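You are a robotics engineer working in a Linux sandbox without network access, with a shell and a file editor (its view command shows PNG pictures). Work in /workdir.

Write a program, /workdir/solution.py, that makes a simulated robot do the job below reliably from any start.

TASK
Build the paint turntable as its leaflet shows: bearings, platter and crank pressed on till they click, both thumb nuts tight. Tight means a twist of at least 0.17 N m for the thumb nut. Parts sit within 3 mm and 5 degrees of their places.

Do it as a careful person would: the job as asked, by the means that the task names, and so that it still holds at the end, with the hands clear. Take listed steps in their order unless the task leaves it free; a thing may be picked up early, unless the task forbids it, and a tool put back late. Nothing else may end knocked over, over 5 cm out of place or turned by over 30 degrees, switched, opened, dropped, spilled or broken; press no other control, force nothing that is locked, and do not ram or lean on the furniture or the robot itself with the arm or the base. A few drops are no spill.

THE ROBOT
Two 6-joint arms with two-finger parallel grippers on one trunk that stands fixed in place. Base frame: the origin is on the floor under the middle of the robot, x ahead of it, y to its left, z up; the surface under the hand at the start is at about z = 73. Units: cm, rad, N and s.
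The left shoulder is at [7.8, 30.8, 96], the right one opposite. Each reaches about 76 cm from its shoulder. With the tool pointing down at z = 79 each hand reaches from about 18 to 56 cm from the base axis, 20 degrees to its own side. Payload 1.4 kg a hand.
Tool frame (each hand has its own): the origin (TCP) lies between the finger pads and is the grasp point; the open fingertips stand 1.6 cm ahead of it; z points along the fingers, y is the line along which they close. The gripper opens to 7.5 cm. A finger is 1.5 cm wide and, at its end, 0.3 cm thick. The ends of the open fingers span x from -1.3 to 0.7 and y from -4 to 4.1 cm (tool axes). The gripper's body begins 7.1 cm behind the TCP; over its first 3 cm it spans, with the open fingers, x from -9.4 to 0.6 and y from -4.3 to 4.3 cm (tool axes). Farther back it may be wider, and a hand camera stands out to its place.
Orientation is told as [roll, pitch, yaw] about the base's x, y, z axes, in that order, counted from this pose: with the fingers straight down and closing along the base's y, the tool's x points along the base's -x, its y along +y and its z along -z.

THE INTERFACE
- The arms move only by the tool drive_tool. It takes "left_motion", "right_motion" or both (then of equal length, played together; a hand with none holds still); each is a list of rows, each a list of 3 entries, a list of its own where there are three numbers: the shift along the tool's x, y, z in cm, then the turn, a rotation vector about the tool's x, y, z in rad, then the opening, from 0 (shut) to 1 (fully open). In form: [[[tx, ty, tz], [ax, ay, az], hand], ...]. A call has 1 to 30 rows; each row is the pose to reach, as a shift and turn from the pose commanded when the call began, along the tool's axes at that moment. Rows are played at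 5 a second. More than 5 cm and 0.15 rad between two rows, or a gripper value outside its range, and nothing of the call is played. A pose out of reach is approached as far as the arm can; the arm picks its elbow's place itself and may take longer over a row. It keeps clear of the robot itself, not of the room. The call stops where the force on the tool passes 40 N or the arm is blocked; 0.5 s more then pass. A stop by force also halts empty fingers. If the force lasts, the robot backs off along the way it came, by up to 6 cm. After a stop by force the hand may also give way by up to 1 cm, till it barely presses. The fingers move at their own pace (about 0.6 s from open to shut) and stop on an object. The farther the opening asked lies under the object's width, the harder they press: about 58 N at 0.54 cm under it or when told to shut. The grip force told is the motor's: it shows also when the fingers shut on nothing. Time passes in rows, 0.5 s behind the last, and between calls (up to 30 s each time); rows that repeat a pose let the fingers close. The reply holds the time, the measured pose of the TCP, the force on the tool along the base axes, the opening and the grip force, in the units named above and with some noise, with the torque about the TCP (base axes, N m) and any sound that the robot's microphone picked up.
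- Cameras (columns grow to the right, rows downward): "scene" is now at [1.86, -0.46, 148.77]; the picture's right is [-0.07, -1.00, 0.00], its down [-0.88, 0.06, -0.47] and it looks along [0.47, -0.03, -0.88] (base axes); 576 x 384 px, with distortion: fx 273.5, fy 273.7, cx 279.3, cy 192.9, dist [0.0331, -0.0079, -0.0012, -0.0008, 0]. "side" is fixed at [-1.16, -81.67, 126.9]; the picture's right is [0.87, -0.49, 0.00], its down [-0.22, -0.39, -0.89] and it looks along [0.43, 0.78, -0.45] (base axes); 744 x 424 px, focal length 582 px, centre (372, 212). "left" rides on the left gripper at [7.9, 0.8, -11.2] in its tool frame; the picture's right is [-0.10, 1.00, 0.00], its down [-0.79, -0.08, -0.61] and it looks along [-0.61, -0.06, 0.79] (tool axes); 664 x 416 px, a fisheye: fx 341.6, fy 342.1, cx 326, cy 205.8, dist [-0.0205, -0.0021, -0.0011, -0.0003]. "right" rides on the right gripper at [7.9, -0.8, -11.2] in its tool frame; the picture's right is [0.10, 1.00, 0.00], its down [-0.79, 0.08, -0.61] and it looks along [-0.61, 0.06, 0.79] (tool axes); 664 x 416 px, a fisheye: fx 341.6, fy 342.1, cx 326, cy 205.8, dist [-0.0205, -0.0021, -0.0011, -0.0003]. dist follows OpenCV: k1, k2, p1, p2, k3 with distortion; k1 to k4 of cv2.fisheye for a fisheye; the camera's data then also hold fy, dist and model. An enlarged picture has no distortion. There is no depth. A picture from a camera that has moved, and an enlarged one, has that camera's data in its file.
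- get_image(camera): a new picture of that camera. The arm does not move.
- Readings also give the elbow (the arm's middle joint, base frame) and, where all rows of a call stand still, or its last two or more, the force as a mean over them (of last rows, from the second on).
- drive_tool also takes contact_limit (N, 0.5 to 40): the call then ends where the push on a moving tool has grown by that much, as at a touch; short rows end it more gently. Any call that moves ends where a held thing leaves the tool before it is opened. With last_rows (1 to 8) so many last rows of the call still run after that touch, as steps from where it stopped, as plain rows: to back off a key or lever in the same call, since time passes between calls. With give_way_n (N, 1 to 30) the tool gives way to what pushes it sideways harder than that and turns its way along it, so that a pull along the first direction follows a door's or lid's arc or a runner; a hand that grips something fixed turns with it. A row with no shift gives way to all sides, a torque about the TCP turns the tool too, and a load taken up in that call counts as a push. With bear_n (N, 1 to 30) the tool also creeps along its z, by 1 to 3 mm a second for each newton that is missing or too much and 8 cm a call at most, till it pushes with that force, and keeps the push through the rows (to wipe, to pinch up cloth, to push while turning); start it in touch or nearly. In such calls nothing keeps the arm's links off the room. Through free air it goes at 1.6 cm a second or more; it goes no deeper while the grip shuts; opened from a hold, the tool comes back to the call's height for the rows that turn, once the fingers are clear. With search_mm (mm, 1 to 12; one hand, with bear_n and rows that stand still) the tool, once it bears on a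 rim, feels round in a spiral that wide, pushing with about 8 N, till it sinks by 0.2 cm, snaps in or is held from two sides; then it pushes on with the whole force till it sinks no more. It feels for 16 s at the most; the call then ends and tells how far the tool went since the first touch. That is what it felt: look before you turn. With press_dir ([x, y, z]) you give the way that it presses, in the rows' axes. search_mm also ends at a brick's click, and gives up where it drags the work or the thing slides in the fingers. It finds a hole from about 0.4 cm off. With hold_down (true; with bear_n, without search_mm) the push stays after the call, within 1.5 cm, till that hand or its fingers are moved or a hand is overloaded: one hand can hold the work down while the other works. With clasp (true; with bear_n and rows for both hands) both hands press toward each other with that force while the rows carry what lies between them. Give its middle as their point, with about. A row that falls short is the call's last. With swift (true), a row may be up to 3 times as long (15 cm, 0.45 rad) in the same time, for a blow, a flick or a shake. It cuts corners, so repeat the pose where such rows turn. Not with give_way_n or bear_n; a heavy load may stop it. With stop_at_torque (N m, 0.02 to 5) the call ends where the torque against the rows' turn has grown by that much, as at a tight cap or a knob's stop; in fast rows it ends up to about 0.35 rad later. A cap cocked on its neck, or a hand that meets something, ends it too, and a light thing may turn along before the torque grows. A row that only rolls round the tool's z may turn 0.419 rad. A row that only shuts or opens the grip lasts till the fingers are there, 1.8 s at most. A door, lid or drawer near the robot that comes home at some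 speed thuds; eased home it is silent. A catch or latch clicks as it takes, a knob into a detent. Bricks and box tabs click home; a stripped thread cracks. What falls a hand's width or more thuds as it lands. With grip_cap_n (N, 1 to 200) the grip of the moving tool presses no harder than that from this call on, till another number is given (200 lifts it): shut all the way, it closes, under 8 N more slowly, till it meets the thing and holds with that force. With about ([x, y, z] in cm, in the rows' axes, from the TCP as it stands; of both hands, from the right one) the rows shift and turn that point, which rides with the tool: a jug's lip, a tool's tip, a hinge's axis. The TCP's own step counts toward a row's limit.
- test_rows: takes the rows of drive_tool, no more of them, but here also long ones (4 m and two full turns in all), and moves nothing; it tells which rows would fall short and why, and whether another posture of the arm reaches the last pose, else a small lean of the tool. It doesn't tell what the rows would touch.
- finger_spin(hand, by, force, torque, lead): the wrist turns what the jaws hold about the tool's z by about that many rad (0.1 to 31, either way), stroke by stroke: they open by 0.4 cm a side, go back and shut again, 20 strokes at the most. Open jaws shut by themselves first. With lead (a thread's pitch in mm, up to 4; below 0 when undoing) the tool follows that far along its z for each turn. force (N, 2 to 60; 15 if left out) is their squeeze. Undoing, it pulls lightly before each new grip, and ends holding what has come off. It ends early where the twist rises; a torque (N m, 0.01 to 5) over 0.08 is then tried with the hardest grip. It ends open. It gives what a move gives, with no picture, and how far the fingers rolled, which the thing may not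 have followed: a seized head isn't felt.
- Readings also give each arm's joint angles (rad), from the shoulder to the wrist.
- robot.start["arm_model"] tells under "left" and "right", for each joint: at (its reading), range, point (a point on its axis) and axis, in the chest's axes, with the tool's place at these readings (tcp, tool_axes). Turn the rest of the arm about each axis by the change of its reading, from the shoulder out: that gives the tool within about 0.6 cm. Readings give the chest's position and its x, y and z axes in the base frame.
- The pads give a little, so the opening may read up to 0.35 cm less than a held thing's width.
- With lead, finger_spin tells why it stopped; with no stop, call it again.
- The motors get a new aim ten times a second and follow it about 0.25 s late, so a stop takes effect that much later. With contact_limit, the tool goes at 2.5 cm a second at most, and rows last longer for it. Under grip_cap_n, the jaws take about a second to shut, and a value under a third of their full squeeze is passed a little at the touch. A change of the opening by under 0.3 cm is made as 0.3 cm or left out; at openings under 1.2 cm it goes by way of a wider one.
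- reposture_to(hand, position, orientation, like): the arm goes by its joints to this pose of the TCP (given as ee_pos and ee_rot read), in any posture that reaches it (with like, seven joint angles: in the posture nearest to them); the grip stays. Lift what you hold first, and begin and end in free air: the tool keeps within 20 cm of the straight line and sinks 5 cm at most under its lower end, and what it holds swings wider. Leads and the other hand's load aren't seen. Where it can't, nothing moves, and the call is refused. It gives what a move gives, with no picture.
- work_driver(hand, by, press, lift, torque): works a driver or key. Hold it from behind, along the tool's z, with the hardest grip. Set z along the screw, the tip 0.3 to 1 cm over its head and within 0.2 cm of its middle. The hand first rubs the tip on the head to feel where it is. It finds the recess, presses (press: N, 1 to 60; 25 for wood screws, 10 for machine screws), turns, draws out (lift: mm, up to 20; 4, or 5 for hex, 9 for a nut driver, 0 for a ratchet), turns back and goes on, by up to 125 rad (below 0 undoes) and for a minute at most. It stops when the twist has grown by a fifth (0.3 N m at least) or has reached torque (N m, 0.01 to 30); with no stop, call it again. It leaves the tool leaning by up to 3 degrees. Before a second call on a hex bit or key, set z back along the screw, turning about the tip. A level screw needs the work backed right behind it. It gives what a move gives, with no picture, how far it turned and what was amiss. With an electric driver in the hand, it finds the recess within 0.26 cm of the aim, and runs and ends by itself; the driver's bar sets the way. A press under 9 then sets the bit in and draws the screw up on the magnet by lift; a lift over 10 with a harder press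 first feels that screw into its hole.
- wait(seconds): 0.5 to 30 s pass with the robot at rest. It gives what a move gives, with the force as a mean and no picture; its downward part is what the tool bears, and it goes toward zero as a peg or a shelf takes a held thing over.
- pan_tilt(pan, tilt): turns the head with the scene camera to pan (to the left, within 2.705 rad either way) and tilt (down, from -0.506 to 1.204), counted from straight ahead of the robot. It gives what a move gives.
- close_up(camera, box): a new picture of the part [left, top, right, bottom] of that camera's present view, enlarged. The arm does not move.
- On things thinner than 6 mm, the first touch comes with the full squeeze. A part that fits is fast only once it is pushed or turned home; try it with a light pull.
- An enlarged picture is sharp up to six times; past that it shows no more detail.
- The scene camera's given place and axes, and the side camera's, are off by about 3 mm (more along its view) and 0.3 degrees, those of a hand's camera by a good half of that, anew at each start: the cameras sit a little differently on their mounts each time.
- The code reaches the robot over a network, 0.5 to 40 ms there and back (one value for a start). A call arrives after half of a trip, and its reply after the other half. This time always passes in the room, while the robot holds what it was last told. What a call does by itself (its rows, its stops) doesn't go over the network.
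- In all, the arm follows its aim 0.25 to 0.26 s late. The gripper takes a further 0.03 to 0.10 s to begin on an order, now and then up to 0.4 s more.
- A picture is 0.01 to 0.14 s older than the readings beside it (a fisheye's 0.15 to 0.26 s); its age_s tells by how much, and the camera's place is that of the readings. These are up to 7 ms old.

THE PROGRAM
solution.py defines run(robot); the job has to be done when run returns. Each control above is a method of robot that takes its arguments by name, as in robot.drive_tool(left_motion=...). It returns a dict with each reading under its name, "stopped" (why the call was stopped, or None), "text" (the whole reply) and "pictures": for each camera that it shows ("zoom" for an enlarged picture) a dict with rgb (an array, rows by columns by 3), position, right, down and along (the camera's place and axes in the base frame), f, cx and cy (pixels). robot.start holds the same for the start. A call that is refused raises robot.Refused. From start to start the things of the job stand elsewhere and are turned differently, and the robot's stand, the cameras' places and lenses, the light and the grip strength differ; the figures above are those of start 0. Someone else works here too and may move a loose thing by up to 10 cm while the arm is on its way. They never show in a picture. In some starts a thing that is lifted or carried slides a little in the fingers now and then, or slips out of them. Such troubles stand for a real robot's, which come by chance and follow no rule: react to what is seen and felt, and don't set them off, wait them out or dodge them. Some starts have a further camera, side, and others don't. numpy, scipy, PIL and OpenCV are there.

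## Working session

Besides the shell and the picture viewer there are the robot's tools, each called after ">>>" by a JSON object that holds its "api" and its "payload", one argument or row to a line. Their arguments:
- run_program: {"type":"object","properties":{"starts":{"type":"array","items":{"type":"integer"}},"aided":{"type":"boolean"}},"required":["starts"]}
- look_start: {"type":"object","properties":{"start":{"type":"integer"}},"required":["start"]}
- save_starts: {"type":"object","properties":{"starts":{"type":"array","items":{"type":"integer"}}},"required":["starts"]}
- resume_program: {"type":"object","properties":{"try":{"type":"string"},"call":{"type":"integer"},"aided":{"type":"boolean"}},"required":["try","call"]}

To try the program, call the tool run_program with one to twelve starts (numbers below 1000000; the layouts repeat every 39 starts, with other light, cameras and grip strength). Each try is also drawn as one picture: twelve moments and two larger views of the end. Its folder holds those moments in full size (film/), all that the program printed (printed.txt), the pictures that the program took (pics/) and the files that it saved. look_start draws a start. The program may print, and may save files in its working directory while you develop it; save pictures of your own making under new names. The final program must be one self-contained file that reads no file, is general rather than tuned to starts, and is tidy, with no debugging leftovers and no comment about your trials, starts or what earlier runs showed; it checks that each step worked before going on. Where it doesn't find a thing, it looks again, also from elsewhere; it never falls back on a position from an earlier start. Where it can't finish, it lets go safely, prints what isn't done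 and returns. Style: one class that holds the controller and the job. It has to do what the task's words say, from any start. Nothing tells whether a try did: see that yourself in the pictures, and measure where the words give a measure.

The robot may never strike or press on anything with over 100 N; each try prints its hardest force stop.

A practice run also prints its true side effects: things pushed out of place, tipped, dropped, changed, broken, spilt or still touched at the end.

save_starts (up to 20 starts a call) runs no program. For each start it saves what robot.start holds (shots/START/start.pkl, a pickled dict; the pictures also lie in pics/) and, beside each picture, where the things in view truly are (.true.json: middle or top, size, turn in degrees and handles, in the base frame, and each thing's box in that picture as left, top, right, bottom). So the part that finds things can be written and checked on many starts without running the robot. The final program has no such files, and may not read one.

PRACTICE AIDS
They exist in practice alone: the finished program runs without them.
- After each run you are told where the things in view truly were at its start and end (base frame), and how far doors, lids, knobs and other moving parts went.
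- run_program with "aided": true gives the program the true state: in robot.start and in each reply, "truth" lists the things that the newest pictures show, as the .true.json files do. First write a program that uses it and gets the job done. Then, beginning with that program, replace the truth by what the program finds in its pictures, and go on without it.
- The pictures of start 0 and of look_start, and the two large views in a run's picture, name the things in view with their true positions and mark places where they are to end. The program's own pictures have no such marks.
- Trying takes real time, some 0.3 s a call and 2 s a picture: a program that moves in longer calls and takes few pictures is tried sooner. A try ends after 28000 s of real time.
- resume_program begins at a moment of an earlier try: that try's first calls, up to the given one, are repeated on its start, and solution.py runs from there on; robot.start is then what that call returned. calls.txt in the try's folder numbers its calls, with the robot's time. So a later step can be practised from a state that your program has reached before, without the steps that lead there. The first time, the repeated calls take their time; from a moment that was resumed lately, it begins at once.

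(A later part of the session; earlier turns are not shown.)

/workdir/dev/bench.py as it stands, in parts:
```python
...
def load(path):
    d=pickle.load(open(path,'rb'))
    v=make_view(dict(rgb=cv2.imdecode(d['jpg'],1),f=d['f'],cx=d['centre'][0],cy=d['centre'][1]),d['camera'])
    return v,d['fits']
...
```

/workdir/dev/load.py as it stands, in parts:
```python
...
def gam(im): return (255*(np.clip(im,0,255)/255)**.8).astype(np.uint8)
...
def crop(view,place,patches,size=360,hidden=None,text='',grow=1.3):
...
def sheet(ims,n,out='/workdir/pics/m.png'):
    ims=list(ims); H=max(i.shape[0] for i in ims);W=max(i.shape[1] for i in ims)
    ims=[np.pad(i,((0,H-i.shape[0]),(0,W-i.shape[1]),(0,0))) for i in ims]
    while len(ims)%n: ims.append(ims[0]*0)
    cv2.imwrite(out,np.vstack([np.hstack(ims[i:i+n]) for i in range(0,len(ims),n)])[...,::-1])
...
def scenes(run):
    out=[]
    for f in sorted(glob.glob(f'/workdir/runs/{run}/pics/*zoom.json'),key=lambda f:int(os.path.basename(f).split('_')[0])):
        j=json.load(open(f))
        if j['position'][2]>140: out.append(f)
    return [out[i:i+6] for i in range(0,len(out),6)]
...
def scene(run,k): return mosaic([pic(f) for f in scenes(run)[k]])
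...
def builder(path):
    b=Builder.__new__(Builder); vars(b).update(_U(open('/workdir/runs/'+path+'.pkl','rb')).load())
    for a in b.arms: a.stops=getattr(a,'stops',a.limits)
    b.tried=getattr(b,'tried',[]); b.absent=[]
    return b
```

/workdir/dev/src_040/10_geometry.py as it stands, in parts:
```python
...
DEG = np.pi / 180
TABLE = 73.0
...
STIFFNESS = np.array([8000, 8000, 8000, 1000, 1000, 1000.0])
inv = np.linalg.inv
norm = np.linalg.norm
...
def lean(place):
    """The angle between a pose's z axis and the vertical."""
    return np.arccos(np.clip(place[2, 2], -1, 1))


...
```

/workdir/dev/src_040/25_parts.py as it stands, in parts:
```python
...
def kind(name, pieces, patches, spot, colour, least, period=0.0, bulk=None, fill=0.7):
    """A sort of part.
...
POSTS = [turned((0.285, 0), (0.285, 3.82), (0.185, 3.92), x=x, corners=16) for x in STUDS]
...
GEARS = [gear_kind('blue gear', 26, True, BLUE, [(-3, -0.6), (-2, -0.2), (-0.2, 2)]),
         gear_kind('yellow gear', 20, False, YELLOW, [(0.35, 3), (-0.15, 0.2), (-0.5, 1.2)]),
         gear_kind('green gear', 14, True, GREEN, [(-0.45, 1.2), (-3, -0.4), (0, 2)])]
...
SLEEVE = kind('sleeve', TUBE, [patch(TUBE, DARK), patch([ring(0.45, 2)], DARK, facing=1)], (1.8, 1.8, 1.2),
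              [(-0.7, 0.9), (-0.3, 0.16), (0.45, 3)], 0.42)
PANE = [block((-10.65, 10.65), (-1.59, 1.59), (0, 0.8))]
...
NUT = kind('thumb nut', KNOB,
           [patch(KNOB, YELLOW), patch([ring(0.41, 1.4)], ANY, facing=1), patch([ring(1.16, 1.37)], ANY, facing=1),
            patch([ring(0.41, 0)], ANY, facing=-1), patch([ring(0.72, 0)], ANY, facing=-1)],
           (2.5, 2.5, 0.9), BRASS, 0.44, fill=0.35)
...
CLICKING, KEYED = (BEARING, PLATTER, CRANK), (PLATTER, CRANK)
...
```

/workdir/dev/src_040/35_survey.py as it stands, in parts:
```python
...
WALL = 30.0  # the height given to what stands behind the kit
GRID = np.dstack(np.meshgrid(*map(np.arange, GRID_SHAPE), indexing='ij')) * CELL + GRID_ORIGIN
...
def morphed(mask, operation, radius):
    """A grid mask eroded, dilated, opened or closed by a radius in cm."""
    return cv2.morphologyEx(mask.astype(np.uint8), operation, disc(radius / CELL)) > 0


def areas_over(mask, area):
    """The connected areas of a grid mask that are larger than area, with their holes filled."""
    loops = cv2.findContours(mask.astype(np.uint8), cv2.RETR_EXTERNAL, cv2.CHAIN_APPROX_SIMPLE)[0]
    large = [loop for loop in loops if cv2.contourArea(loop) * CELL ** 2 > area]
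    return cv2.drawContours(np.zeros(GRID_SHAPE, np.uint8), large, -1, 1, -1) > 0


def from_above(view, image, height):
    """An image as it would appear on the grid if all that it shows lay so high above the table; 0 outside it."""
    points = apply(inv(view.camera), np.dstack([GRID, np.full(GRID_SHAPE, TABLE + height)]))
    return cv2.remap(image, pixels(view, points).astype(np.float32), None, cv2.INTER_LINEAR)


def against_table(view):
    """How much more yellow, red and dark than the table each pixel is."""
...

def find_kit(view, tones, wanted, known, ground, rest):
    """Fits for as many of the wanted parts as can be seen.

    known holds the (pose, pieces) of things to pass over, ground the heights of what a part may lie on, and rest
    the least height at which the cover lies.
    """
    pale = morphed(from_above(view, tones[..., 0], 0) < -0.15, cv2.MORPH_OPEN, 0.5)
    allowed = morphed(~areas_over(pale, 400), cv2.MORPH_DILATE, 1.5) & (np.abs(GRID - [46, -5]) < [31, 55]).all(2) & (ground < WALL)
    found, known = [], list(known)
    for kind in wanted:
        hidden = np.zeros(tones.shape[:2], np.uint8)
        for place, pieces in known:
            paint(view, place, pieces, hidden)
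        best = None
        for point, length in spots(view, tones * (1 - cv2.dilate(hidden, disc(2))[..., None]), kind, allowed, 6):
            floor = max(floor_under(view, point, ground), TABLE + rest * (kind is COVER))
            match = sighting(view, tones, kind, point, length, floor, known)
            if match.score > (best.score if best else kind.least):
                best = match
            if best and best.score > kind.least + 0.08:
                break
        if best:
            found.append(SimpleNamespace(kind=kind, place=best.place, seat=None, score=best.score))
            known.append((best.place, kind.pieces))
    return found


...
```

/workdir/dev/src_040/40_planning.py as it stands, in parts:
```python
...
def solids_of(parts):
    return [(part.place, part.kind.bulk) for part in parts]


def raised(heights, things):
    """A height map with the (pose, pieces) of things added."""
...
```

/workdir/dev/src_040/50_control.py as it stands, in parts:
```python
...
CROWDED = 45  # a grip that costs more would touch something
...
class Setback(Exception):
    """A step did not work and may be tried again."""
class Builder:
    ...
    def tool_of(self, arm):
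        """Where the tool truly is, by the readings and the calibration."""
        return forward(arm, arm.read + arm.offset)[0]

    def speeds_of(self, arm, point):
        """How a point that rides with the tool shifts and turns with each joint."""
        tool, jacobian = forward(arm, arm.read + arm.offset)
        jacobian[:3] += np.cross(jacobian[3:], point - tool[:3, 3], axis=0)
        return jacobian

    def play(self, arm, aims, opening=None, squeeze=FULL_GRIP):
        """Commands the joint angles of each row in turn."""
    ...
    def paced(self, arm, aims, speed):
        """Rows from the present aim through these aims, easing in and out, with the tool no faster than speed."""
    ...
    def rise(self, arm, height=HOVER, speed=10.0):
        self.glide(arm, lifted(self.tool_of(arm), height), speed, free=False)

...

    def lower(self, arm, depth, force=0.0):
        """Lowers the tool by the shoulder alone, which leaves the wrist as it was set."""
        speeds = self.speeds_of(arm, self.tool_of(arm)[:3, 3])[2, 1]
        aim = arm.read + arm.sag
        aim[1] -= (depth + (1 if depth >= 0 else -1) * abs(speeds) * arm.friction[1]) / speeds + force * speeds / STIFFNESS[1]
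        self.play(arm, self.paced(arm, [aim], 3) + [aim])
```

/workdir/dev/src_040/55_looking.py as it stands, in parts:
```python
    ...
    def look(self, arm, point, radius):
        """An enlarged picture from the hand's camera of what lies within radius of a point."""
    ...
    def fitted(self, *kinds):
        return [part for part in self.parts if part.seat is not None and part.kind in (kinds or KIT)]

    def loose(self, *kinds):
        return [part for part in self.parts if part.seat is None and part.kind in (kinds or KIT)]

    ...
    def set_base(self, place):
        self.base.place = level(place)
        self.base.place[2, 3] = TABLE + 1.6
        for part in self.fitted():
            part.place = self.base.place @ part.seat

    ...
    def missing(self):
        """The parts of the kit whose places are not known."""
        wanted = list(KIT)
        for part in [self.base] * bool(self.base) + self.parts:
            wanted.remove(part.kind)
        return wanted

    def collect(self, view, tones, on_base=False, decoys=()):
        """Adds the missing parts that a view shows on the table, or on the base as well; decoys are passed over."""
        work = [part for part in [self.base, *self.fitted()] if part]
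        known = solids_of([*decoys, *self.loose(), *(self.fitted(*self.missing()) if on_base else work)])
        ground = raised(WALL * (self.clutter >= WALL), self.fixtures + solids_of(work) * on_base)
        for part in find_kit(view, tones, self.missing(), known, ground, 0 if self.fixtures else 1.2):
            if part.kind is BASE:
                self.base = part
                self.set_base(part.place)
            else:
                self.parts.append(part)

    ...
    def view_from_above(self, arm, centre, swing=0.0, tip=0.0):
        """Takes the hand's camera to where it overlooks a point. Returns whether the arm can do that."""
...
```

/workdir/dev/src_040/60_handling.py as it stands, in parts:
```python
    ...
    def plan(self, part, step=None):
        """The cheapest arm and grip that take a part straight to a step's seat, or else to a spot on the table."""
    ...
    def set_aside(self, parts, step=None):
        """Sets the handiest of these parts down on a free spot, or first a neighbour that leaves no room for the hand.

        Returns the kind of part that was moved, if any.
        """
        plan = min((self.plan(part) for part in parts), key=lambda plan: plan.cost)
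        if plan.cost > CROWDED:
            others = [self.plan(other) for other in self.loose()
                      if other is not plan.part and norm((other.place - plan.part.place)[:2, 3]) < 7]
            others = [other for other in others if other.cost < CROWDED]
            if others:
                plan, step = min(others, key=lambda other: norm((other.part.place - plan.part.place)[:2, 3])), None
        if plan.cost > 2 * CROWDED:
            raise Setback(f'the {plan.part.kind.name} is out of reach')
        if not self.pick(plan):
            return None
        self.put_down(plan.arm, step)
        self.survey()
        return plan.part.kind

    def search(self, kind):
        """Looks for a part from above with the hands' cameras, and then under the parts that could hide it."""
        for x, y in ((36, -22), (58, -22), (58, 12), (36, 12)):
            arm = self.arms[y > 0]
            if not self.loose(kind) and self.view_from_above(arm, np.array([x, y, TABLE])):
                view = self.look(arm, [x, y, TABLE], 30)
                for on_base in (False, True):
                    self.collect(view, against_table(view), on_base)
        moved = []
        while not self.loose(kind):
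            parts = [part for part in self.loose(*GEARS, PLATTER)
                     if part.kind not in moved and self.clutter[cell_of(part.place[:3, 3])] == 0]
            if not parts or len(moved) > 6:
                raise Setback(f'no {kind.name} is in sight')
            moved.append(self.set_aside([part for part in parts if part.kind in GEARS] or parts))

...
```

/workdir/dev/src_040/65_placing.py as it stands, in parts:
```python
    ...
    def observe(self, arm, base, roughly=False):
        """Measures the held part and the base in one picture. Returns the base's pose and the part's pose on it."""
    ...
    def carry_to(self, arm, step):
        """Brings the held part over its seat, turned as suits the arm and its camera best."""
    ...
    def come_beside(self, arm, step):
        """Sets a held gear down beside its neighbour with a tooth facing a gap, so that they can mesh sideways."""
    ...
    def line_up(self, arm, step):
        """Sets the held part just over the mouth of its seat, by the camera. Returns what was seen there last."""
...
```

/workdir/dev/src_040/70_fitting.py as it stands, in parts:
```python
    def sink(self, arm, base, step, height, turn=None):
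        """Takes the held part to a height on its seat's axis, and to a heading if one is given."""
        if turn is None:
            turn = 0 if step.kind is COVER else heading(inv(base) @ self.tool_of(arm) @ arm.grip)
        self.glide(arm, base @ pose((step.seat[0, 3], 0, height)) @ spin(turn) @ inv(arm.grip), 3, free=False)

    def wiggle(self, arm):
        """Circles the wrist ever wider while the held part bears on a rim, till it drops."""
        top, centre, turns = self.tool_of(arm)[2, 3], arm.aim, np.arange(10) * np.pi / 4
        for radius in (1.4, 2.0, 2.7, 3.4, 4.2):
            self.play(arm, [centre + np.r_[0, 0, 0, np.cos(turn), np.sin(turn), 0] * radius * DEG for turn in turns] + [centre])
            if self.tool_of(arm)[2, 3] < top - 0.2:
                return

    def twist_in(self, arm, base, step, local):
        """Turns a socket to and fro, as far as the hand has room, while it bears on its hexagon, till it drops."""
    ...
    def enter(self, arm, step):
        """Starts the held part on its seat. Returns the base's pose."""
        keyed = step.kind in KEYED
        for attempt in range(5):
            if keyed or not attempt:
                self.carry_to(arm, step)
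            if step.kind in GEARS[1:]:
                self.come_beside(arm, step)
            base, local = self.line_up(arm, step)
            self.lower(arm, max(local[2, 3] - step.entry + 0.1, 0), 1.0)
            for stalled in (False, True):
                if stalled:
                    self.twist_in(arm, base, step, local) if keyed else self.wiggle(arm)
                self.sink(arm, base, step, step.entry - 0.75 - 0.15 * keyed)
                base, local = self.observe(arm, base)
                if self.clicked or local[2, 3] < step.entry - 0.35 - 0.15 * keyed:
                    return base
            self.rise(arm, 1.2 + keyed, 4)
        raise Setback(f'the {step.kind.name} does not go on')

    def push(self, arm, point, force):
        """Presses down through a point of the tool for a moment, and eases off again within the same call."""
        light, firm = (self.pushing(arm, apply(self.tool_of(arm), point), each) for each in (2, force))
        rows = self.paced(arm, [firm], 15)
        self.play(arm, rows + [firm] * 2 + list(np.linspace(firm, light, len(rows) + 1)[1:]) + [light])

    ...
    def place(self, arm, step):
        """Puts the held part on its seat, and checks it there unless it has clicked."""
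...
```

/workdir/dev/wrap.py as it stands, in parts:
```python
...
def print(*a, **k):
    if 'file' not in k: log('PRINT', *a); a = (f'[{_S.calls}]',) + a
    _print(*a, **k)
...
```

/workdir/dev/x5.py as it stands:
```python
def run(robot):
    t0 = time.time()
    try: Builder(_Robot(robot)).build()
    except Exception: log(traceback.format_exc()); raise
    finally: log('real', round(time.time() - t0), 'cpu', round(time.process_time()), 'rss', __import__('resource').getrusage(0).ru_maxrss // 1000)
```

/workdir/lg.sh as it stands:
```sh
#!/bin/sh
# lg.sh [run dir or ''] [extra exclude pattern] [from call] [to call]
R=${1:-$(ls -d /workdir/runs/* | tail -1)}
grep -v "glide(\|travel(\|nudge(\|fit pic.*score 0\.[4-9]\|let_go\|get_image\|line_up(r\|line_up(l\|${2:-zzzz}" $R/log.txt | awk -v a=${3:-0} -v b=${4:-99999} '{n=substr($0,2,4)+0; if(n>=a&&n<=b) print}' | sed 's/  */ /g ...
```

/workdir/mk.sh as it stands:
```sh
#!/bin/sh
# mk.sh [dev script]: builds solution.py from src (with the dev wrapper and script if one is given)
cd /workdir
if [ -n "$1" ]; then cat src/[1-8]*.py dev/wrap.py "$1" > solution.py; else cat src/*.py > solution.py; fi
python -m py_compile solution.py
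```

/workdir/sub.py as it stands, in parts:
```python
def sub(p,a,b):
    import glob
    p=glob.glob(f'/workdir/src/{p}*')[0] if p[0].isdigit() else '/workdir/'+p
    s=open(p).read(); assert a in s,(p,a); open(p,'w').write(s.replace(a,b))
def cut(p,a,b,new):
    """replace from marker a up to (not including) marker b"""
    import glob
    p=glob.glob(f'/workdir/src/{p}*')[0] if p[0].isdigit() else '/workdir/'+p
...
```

View /workdir/pics/m.png

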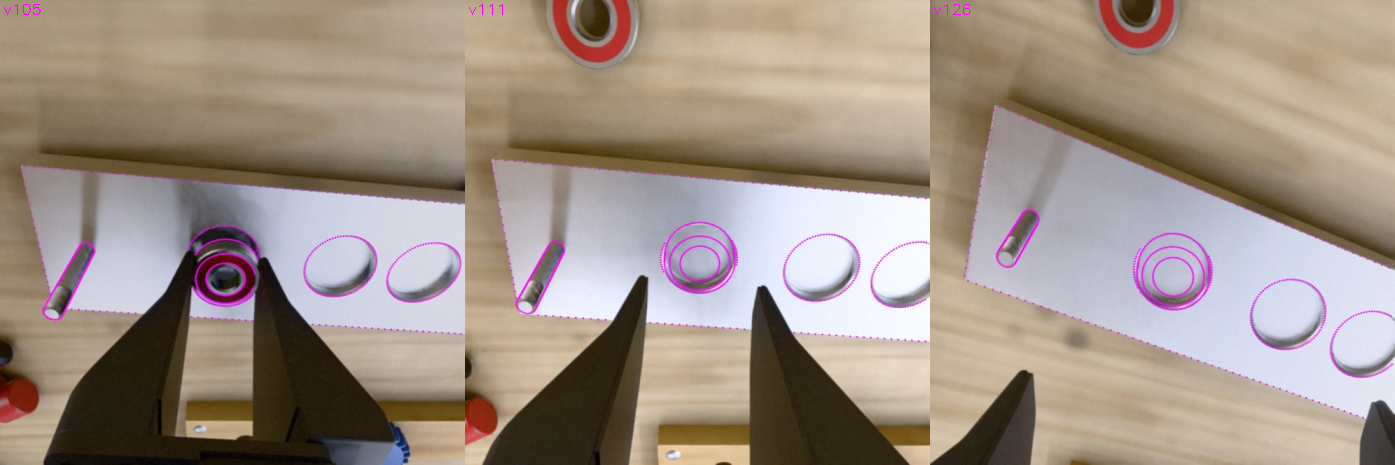

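```bash
cd /workdir && cat sub.py && ./lg.sh runs/040_start23 "lower\|  > " 529 680 | head -120
```

```text
def sub(p,a,b):
    import glob
    p=glob.glob(f'/workdir/src/{p}*')[0] if p[0].isdigit() else '/workdir/'+p
    s=open(p).read(); assert a in s,(p,a); open(p,'w').write(s.replace(a,b))
def cut(p,a,b,new):
    """replace from marker a up to (not including) marker b"""
    import glob
    p=glob.glob(f'/workdir/src/{p}*')[0] if p[0].isdigit() else '/workdir/'+p
    s=open(p).read(); i=s.index(a); j=s.index(b,i+1) if b else len(s); open(p,'w').write(s[:i]+new+s[j:])
[529 652.6] CHECKPOINT 529
[529 652.6] carry_out(sleeve)
[529 652.6] fetch(sleeve)
[529 652.6] pick(left sleeve c3.1 w1.6 o3.4 tilt24 at [50.6 -0.21 73. ] lean 0)
[536 661.2] close_in(left, [50.01 -0.34 74.5 ], 0.50)
[537 662.3] =close_in w 3.4 F [-6.5, 4.8, 0.2] d(mm) [-0.3 -0.01 -0.02]
[542 667.4] place(left, sleeve)
[542 667.4] enter(left, sleeve)
[542 667.4] carry_to(left, sleeve)
[546 671.5] observe(left, True) w 1.48 F [-6.9, 9.5, -0.4] part [9.75 -0.44 6.12] lean 0.2 hd 89.3
[551 676.6] observe(left, False) w 1.48 F [-3.4, 4.1, -0.2] part [9.65 0.06 4.29] lean 0.4 hd 89.0
[555 679.9] observe(left, False) w 1.48 F [-3.7, 6.0, -0.7] part [9.61 0.13 4.3 ] lean 0.5 hd 89.2
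[557 683.5] sink(left, sleeve, 3.05) w 1.48 F [2.2, -3.7, 7.8] part [9.56 0.09 3.92] lean 0.2 hd 89.2
[559 684.5] observe(left) w 1.48 F [3.0, -4.1, 8.4] part [9.56 0.1 4.04] lean 0.1 hd 89.1
[562 693.1] wiggle(left) tcp [40.89 -12.58 80.44] w 1.48 F [-2.2, 2.1, 3.3]
[563 695.2] sink(left, sleeve, 3.05) w 1.48 F [4.4, -7.9, 0.3] part [10.31 0.43 3.46] lean 1.8 hd 88.4
[565 696.3] observe(left) w 1.48 F [4.7, -7.9, -0.6] part [10.38 0.38 3.31] lean 1.7 hd 88.5
[566 699.4] sink(left, sleeve, -0.10) w 1.48 F [1.5, -2.5, 4.1] part [9.73 0.73 0. ] lean 1.7 hd 88.4
[566 699.4] leave(left, sleeve)
[571 704.0] fit pic571 score 0.28 n 190 d(mm) [0.05 -0.02 7.57] (deg) [-0.72 0.33 0.01] at [41.15 -12.03 75.62] lean 1.0
[571 704.0] !! inspect Setback the sleeve does not sit at its place
[571 704.0] PRINT Setback: the sleeve does not sit at its place.
[571 704.0] free_hands()
[575 709.8] anchor(left) tcp [41.17 -11.87 82.84] w 3.48 F [0.6, -0.9, -0.1]
[575 709.8] survey([-0.12,1.12])
[583 716.8] collect(ns, arr)
[583 716.8] =collect missing 
[583 716.8] =survey missing base [42.43 -2.64 74.6 ] -97.7
[583 716.8] carry_out(sleeve)
[583 716.8] second_opinion(sleeve)
[586 726.9] fit pic586 score 0.37 n 243 d(mm) [-0.11 0.18 0.38] (deg) [0.14 0.02 0.21] at [42.23 -3.01 73.98] lean 0.6
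[586 726.9] fit pic586 score 0.05 n 189 d(mm) [0.01 0.08 3.45] (deg) [-0.77 0.53 0. ] at [40.98 -12.01 74.94] lean 1.6
[586 726.9] survey()
[594 732.8] collect(ns, arr)
[594 732.8] =collect missing 
[594 732.8] =survey missing base [42.28 -2.63 74.6 ] -97.9
[594 732.8] fetch(sleeve)
[594 732.8] set_aside([sleeve], sleeve)
[594 732.8] !! set_aside Setback the sleeve is out of reach
[594 732.8] PRINT Setback: the sleeve is out of reach.
[594 732.8] free_hands()
[594 732.8] survey([0.10,1.00])
[601 738.7] collect(ns, arr)
[601 738.7] =collect missing 
[601 738.7] =survey missing base [42.28 -2.63 74.6 ] -97.9
[601 738.7] carry_out(sleeve)
[601 738.7] fetch(sleeve)
[601 738.7] set_aside([sleeve], sleeve)
[601 738.7] pick(left sleeve c6.0 w1.6 o3.4 tilt28 at [16.57 51.13 73.79] lean 88)
[604 747.5] fit pic604 score 0.01 n 190 d(mm) [-0.31 -0.93 0.76] (deg) [0.09 -0.86 0.03] at [16.65 51.1 73.7 ] lean 87.8
[604 747.5] fit pic604 score 0.01 n 259 d(mm) [-1.11 -1.61 -0.04] (deg) [-0.02 -0.09 -0.02] at [17.44 50.99 73. ] lean 0.1
[604 747.5] fit pic604 score 0.01 n 190 d(mm) [1.38 0.19 -1.18] (deg) [-0.6 0.85 -0.01] at [17.7 52.26 73.81] lean 88.4
[604 747.5] !! pick Setback the sleeve is not where it was
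[604 747.5] PRINT Setback: the sleeve is not where it was.
[604 747.5] free_hands()
[608 752.7] anchor(left) tcp [18.64 51.79 83.63] w 4.48 F [0.1, 0.2, -0.4]
[608 752.7] survey([-0.30,1.00])
[616 757.5] collect(ns, arr)
[616 757.5] =collect missing 
[616 757.5] =survey missing base [42.28 -2.63 74.6 ] -97.9
[616 757.5] carry_out(sleeve)
[616 757.5] fetch(sleeve)
[616 757.5] set_aside([sleeve], sleeve)
[616 757.5] !! set_aside Setback the sleeve is out of reach
[616 757.5] PRINT Setback: the sleeve is out of reach.
[616 757.5] free_hands()
[616 757.5] survey([-0.12,0.96])
[623 763.1] collect(ns, arr)
[623 763.1] =collect missing 
[623 763.1] =survey missing base [42.28 -2.63 74.6 ] -97.9
[623 763.1] carry_out(sleeve)
[623 763.1] fetch(sleeve)
[623 763.1] set_aside([sleeve], sleeve)
[623 763.1] !! set_aside Setback the sleeve is out of reach
[623 763.1] PRINT Setback: the sleeve is out of reach.
[623 763.1] free_hands()
[623 763.1] survey([-0.12,1.04])
[630 768.5] collect(ns, arr)
[630 768.5] =collect missing 
[630 768.5] =survey missing base [42.28 -2.63 74.6 ] -97.9
[630 768.5] carry_out(sleeve)
[630 768.5] fetch(sleeve)
[630 768.5] set_aside([sleeve], sleeve)
[630 768.5] !! set_aside Setback the sleeve is out of reach
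[630 768.5] PRINT Setback: the sleeve is out of reach.
[630 768.5] free_hands()
[630 768.5] survey([-0.12,1.12])
[637 773.9] collect(ns, arr)
[637 773.9] =collect missing 
[637 773.9] =survey missing base [42.28 -2.63 74.6 ] -97.9
[637 773.9] carry_out(sleeve)
[637 773.9] fetch(sleeve)
[637 773.9] set_aside([sleeve], sleeve)
[637 773.9] !! set_aside Setback the sleeve is out of reach
[637 773.9] PRINT Setback: the sleeve is out of reach.
[637 773.9] free_hands()
[637 773.9] survey([0.10,1.00])
[644 779.5] collect(ns, arr)
[644 779.5] =collect missing sleeve
[644 779.5] =survey missing sleeve base [42.28 -2.63 74.6 ] -97.9
[644 779.5] carry_out(sleeve)
[644 779.5] fetch(sleeve)
[644 779.5] search(sleeve)
[647 788.8] collect(ns, arr, False)
[647 788.8] fit pic647 score 0.37 n 40 d(mm) [0.98 -0.41 1.75] (deg) [0.05 0.11 0. ] at [71.04 18.44 75.37] lean 0.1
[647 788.8] fit pic647 score 0.28 n 37 d(mm) [-2.14 -2.42 -5.43] (deg) [0.03 0.06 -0.03] at [49.74 12.59 72.46] lean 0.1
[647 788.8] fit pic647 score 0.29 n 23 d(mm) [1.17 -2.03 19.83] (deg) [0.05 -164.67 -2.42] at [50.26 12.17 73.62] lean 89.3
[647 788.8] fit pic647 score 0.24 n 39 d(mm) [9.5 -6.3 0.72] (deg) [0.05 0.04 0.02] at [66.54 27.59 73.07] lean 0.1
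[647 788.8] fit pic647 score 0.32 n 21 d(mm) [-9.09 0.77 -4.33] (deg) [-0.43 14.53 0.29] at [65.01 30.11 73.86] lean 88.6
[647 788.8] fit pic647 score 0.27 n 36 d(mm) [6.62 -2.52 9.06] (deg) [0.04 0.03 -0.03] at [75.33 26.2 73.91] lean 0.1
[647 788.8] fit pic647 score 0.18 n 77 d(mm) [-1.04 1.69 0.4 ] (deg) [-0.07 -0.01 -0.05] at [43.29 -26.1 73.04] lean 0.1
[647 788.8] fit pic647 score 0.38 n 80 d(mm) [-1.05 -6.11 8.25] (deg) [-50.51 -81.93 -48.73] at [43.42 -26.12 73.19] lean 26.7
[647 788.8] fit pic647 score 0.28 n 53 d(mm) [-2.72 -0.76 -5.81] (deg) [-0.11 0.06 0.08] at [68.34 -38.7 72.42] lean 0.1
[647 788.8] fit pic647 score 0.35 n 40 d(mm) [-3.78 -3.61 -2.98] (deg) [0.25 14.62 0.02] at [68.59 -37.46 73.42] lean 89.3
[647 788.8] =collect missing 
[647 788.8] collect(ns, arr, True)
[647 788.8] =collect missing 
[647 788.8] set_aside([sleeve], sleeve)
[647 788.8] pick(left sleeve c85.2 w1.6 o3.4 tilt56 at [75.29 26.86 73.79] lean 89)
[652 801.0] fit pic652 score 0.22 n 184 d(mm) [1.26 12.56 6.98] (deg) [-6.67 -6.73 0.21] at [75.69 27.41 75.06] lean 82.0
```

```bash
cd /workdir && cat > dev/t40.py <<'E'
exec(open('/workdir/dev/bench.py').read())
b=builder('040_start23/ck0529')
v,f=load('runs/040_start23/v586.pkl')
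b.set_base(f[0]['place']); b.parts=[p for p in b.parts if not (p.kind is SLEEVE and p.seat is None)]
print([k.name for k in b.missing()], b.base.place[:3,3])
t=against_table(v)
for ob in (False,True):
    b.collect(v,t,ob)
    for p in b.loose(SLEEVE): print(ob,p.place[:3,3],lean(p.place)/DEG,p.score,(inv(b.base.place)@p.place)[:3,3])
ims=[gam(v.image)]
for p in b.loose(SLEEVE):
    ims.append(crop(v,p.place,SLEEVE.patches,664,grow=3))
    pl=b.plan(p); print(pl.cost, pl.arm.name)
sheet(ims,2)
E
python dev/t40.py
```

```text
['sleeve'] [42.28 -2.64 74.6 ]
True [ 41.97 -12.44  74.61] 0.419228931623338 0.5539575573684093 [9.75 1.03 0.01]
1.5117207063166294 right
```

View /workdir/pics/m.png

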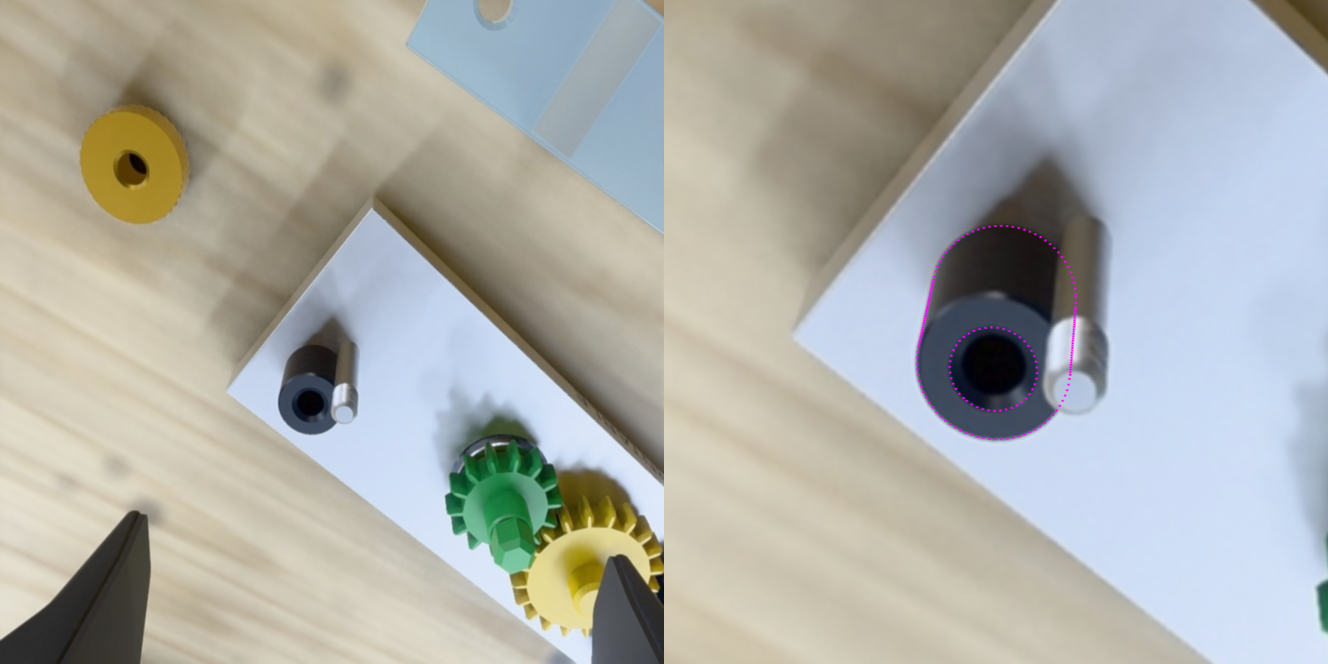

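```bash
cd /workdir && cat > dev/t41.py <<'E'
exec(open('/workdir/dev/bench.py').read())
b=builder('040_start23/ck0529')
ims=[]
n=len(scenes('040_start23')); print(n)
for k in (n-8,n-7,n-6):
    v=scene('040_start23',k); t=against_table(v)
    top=from_above(v,v.image,0); tones=from_above(v,t,0)
    pale = morphed(tones[...,0] < -0.15, cv2.MORPH_OPEN, 0.5)
    allowed = morphed(~areas_over(pale, 400), cv2.MORPH_DILATE, 1.5) & (np.abs(GRID - [46, -5]) < [31, 55]).all(2) & (b.clutter<WALL)
    im=gam(top).copy(); im[~allowed]=im[~allowed]//2+[0,0,100]
    im[areas_over(b.clutter>=3,60)&allowed]//=np.array([1,2,2],np.uint8)
    ims.append(im[::-1,::-1].astype(np.uint8))
    im=gam(top).copy(); im[~b.bare]//=2
    ims.append(im[::-1,::-1].astype(np.uint8))
sheet(ims,2)
E
python dev/t41.py
```

```text
14
```

View /workdir/pics/m.png

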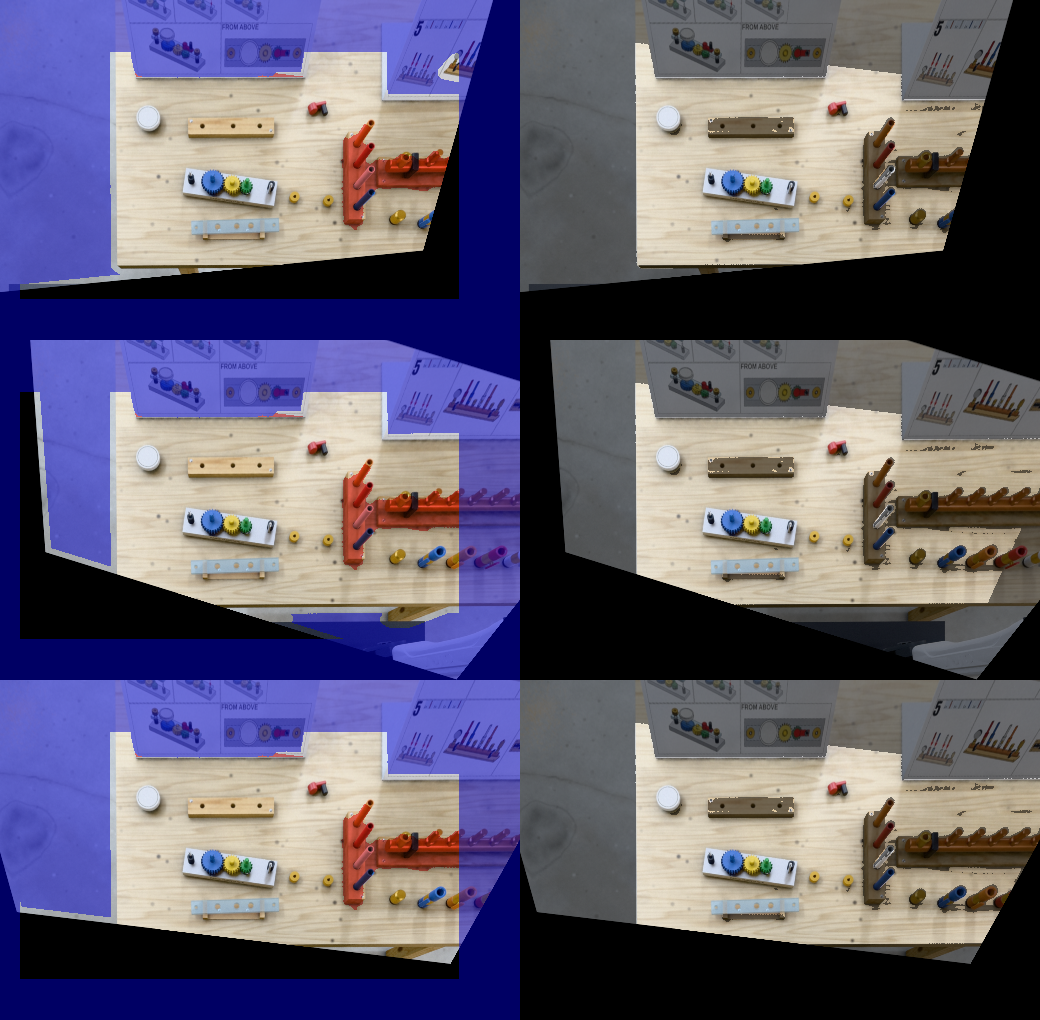

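```bash
cd /workdir && cat > /tmp/e1.py <<'E'
from sub import *
sub('25',"[(-0.7, 0.9), (-0.3, 0.16), (0.45, 3)], 0.42)","[(-0.7, 0.9), (-0.3, 0.16), (0.45, 3)], 0.5)")
sub('35','''def find_kit(view''','''def table_top(view, tones):
    """Where on the grid a view shows the table, with what stands on it."""
    above = from_above(view, tones, 0)
    pale = morphed(above[..., 0] < -0.15, cv2.MORPH_OPEN, 0.5)
    wood = morphed((np.abs(above) < [0.15, 0.3, 0.7]).all(2) & above.any(2), cv2.MORPH_OPEN, 0.5)
    return morphed(~areas_over(pale, 400), cv2.MORPH_DILATE, 1.5) & morphed(areas_over(wood, 60), cv2.MORPH_DILATE, 4)


def find_kit(view''')
cut('35',"    pale = morphed(from_above(view, tones[..., 0], 0)","    found, known = [], list(known)",
"    allowed = table_top(view, tones) & (np.abs(GRID - [46, -5]) < [31, 55]).all(2) & (ground < WALL)\n")
sub('55','''        known = solids_of([*decoys, *self.loose(), *(self.fitted(*self.missing()) if on_base else work)])
        ground = raised(WALL * (self.clutter >= WALL), self.fixtures + solids_of(work) * on_base)
''','''        known = solids_of([*decoys, *self.loose()])
        known += solids_of(self.fitted(*self.missing())) + [(self.base.place, POSTS)] if on_base else solids_of(work)
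        barred = (self.clutter >= WALL) | areas_over(self.clutter >= 3, 60)
        ground = raised(WALL * barred, self.fixtures + solids_of(work) * on_base)
''')
sub('60','''        if plan.cost > 2 * CROWDED:
''','''        if plan.cost > 2 * CROWDED:
            self.absent.append(plan.part)
''')
sub('60','''        for x, y in ((36, -22), (58, -22), (58, 12), (36, 12)):
            arm = self.arms[y > 0]
            if not self.loose(kind) and self.view_from_above(arm, np.array([x, y, TABLE])):
                view = self.look(arm, [x, y, TABLE], 30)
''','''        for x, y, radius in ((*self.base.place[:2, 3], 16), (36, -22, 30), (58, -22, 30), (58, 12, 30), (36, 12, 30)):
            arm = self.arms[int(y > 0)]
            if not self.loose(kind) and self.view_from_above(arm, np.array([x, y, TABLE])):
                view = self.look(arm, [x, y, TABLE], radius)
''')
cut('70','''        keyed = step.kind in KEYED
        for attempt in range(5):''','''    def push(''','''        keyed = step.kind in KEYED
        started = step.entry - (0.5 if keyed else 0.25 if step.kind is NUT else 0.35)
        for attempt in range(5):
            if keyed or not attempt:
                self.carry_to(arm, step)
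            if step.kind in GEARS[1:]:
                self.come_beside(arm, step)
            base, local = self.line_up(arm, step)
            self.lower(arm, max(local[2, 3] - step.entry + 0.1, 0), 1.0)
            for stalled in (False, True):
                if stalled:
                    self.twist_in(arm, base, step, local) if keyed else self.wiggle(arm)
                self.sink(arm, base, step, step.entry - 0.75 - 0.15 * keyed)
                base, local = self.observe(arm, base)
                beside = norm((local - step.seat)[:2, 3]) > 0.7
                if self.clicked or local[2, 3] < started and not beside:
                    return base
                if beside:
                    break
            self.rise(arm, max(1.2 + keyed, step.entry + 0.9 - local[2, 3]), 4)
        raise Setback(f'the {step.kind.name} does not go on')

''')
cut('50','''    def lower(self''',None,'''    def lower(self, arm, depth, force=0.0):
        """Lowers the tool by the shoulder alone, which leaves the wrist as it was set. Going up, it learns the sag."""
        speed = self.speeds_of(arm, self.tool_of(arm)[:3, 3])[2, 1]
        aim, goal = arm.read + arm.sag, arm.read[1] - depth / speed
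        aim[1] -= (depth + (1 if depth >= 0 else -1) * abs(speed) * arm.friction[1]) / speed + force * speed / STIFFNESS[1]
        self.play(arm, self.paced(arm, [aim], 3) + [aim])
        if depth < 0:
            arm.sag[1] += 0.7 * np.clip(goal - arm.read[1], -DEG, DEG)
''')
E
python /tmp/e1.py 2>&1 || (cp /tmp/e1.py ./_e.py && python _e.py; rm _e.py); ./mk.sh dev/x5.py; cat dev/t35.py; python dev/t40.py
```

```text
# survey scores over all recorded first scenes
exec(open('/workdir/dev/load.py').read())
NAME={'base':'turntable base','cover':'clear cover','bearing':'ball bearing','sleeve':'spacer sleeve','platter':'white platter','crank':'red crank'}
S={}
jobs=[(s,lambda s=s:mosaic([dec(p) for p in rec_of(s)['tiles']])) for s in list(range(13))+[21]]+[(int(r.split('start')[1]),lambda r=r:scene(os.path.basename(r),0)) for r in sorted(glob.glob('/workdir/runs/'+sys.argv[1]))]
for s,get in jobs[int(sys.argv[2])::int(sys.argv[3])]:
    v=get(); t0=time.time(); c=against_table(v); T=things_of(s%39);  o=f'{s}:'
    found=find_kit(v,c,KIT,[],np.zeros(GRID_SHAPE),1.2)
    for m in found:
            k=m.kind;tt=[t for t in T if t['name']==NAME.get(k.name,k.name)]
            p=apply(m.place,k.middle); t=min(tt,key=lambda t:norm(p[:2]-t['centre'][:2])); d=norm(p[:2]-t['centre'][:2])
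            ok=d<1.3 and abs(lean(m.place)/DEG-t['tilt'])<8 and (k not in(BASE,COVER) or abs(wrap(heading(m.place)-t['yaw']*DEG))<.05)
            S.setdefault(k.name,[]).append(m.score)
            o+='' if ok and m.score>k.least+.05 else f' {k.name[:2]}{m.score*100:.0f}'+('' if ok else 'X' if d>3 else f"?({d:.1f},{lean(m.place)/DEG:.0f}/{t['tilt']},y{wrap(heading(m.place)-t['yaw']*DEG)/DEG:.0f})")
    print(o,len(found),f'{time.time()-t0:.0f}s',flush=True)
for k in S: print(k,np.percentile(S[k],[0,10,50]))
['sleeve'] [42.28 -2.64 74.6 ]
True [ 41.97 -12.43  74.6 ] 0.32024059050043374 0.733348752466844 [9.74 1.03 0.  ]
1.5094194744873985 right
```

```bash
cd /workdir && diff -r src dev/src_040 | grep -c '^[<>]'; (timeout 550 python dev/t35.py '04*' 0 2 > /tmp/a.txt &  timeout 550 python dev/t35.py '04*' 1 2 > /tmp/b.txt; wait); cat /tmp/a.txt /tmp/b.txt
```

```text
44
0: 13 4s
2: 14 5s
4: 13 5s
6: 14 5s
8: 14 5s
10: 14 5s
12: 14 6s
13: 14 4s
17: 14 4s
19: 14 5s
22: 14 5s
24: ye39 14 6s
55: 13 5s
base [0.53 0.56 0.61]
cover [0.45 0.48 0.51]
blue gear [0.63 0.65 0.7 ]
yellow gear [0.39 0.47 0.54]
green gear [0.55 0.56 0.63]
platter [0.49 0.49 0.53]
crank [0.65 0.66 0.7 ]
bearing [0.4  0.47 0.6 ]
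sleeve [0.57 0.66 0.73]
thumb nut [0.58 0.6  0.63]
1: 14 5s
3: 13 5s
5: 14 5s
7: bl64?(0.2,14/22,y98) 14 4s
9: 14 5s
11: 14 4s
21: 14 4s
15: bl68?(0.5,12/22,y-98) 14 5s
18: 14 5s
20: 14 4s
23: 14 5s
53: 14 5s
76: 14 4s
base [0.54 0.55 0.6 ]
cover [0.46 0.5  0.51]
blue gear [0.64 0.66 0.71]
yellow gear [0.54 0.55 0.58]
green gear [0.59 0.6  0.63]
platter [0.47 0.48 0.53]
crank [0.63 0.69 0.7 ]
bearing [0.54 0.55 0.62]
sleeve [0.65 0.66 0.74]
thumb nut [0.59 0.61 0.63]
```

```bash
cd /workdir && cp -r src dev/src_041
```

```text
(no output)
```

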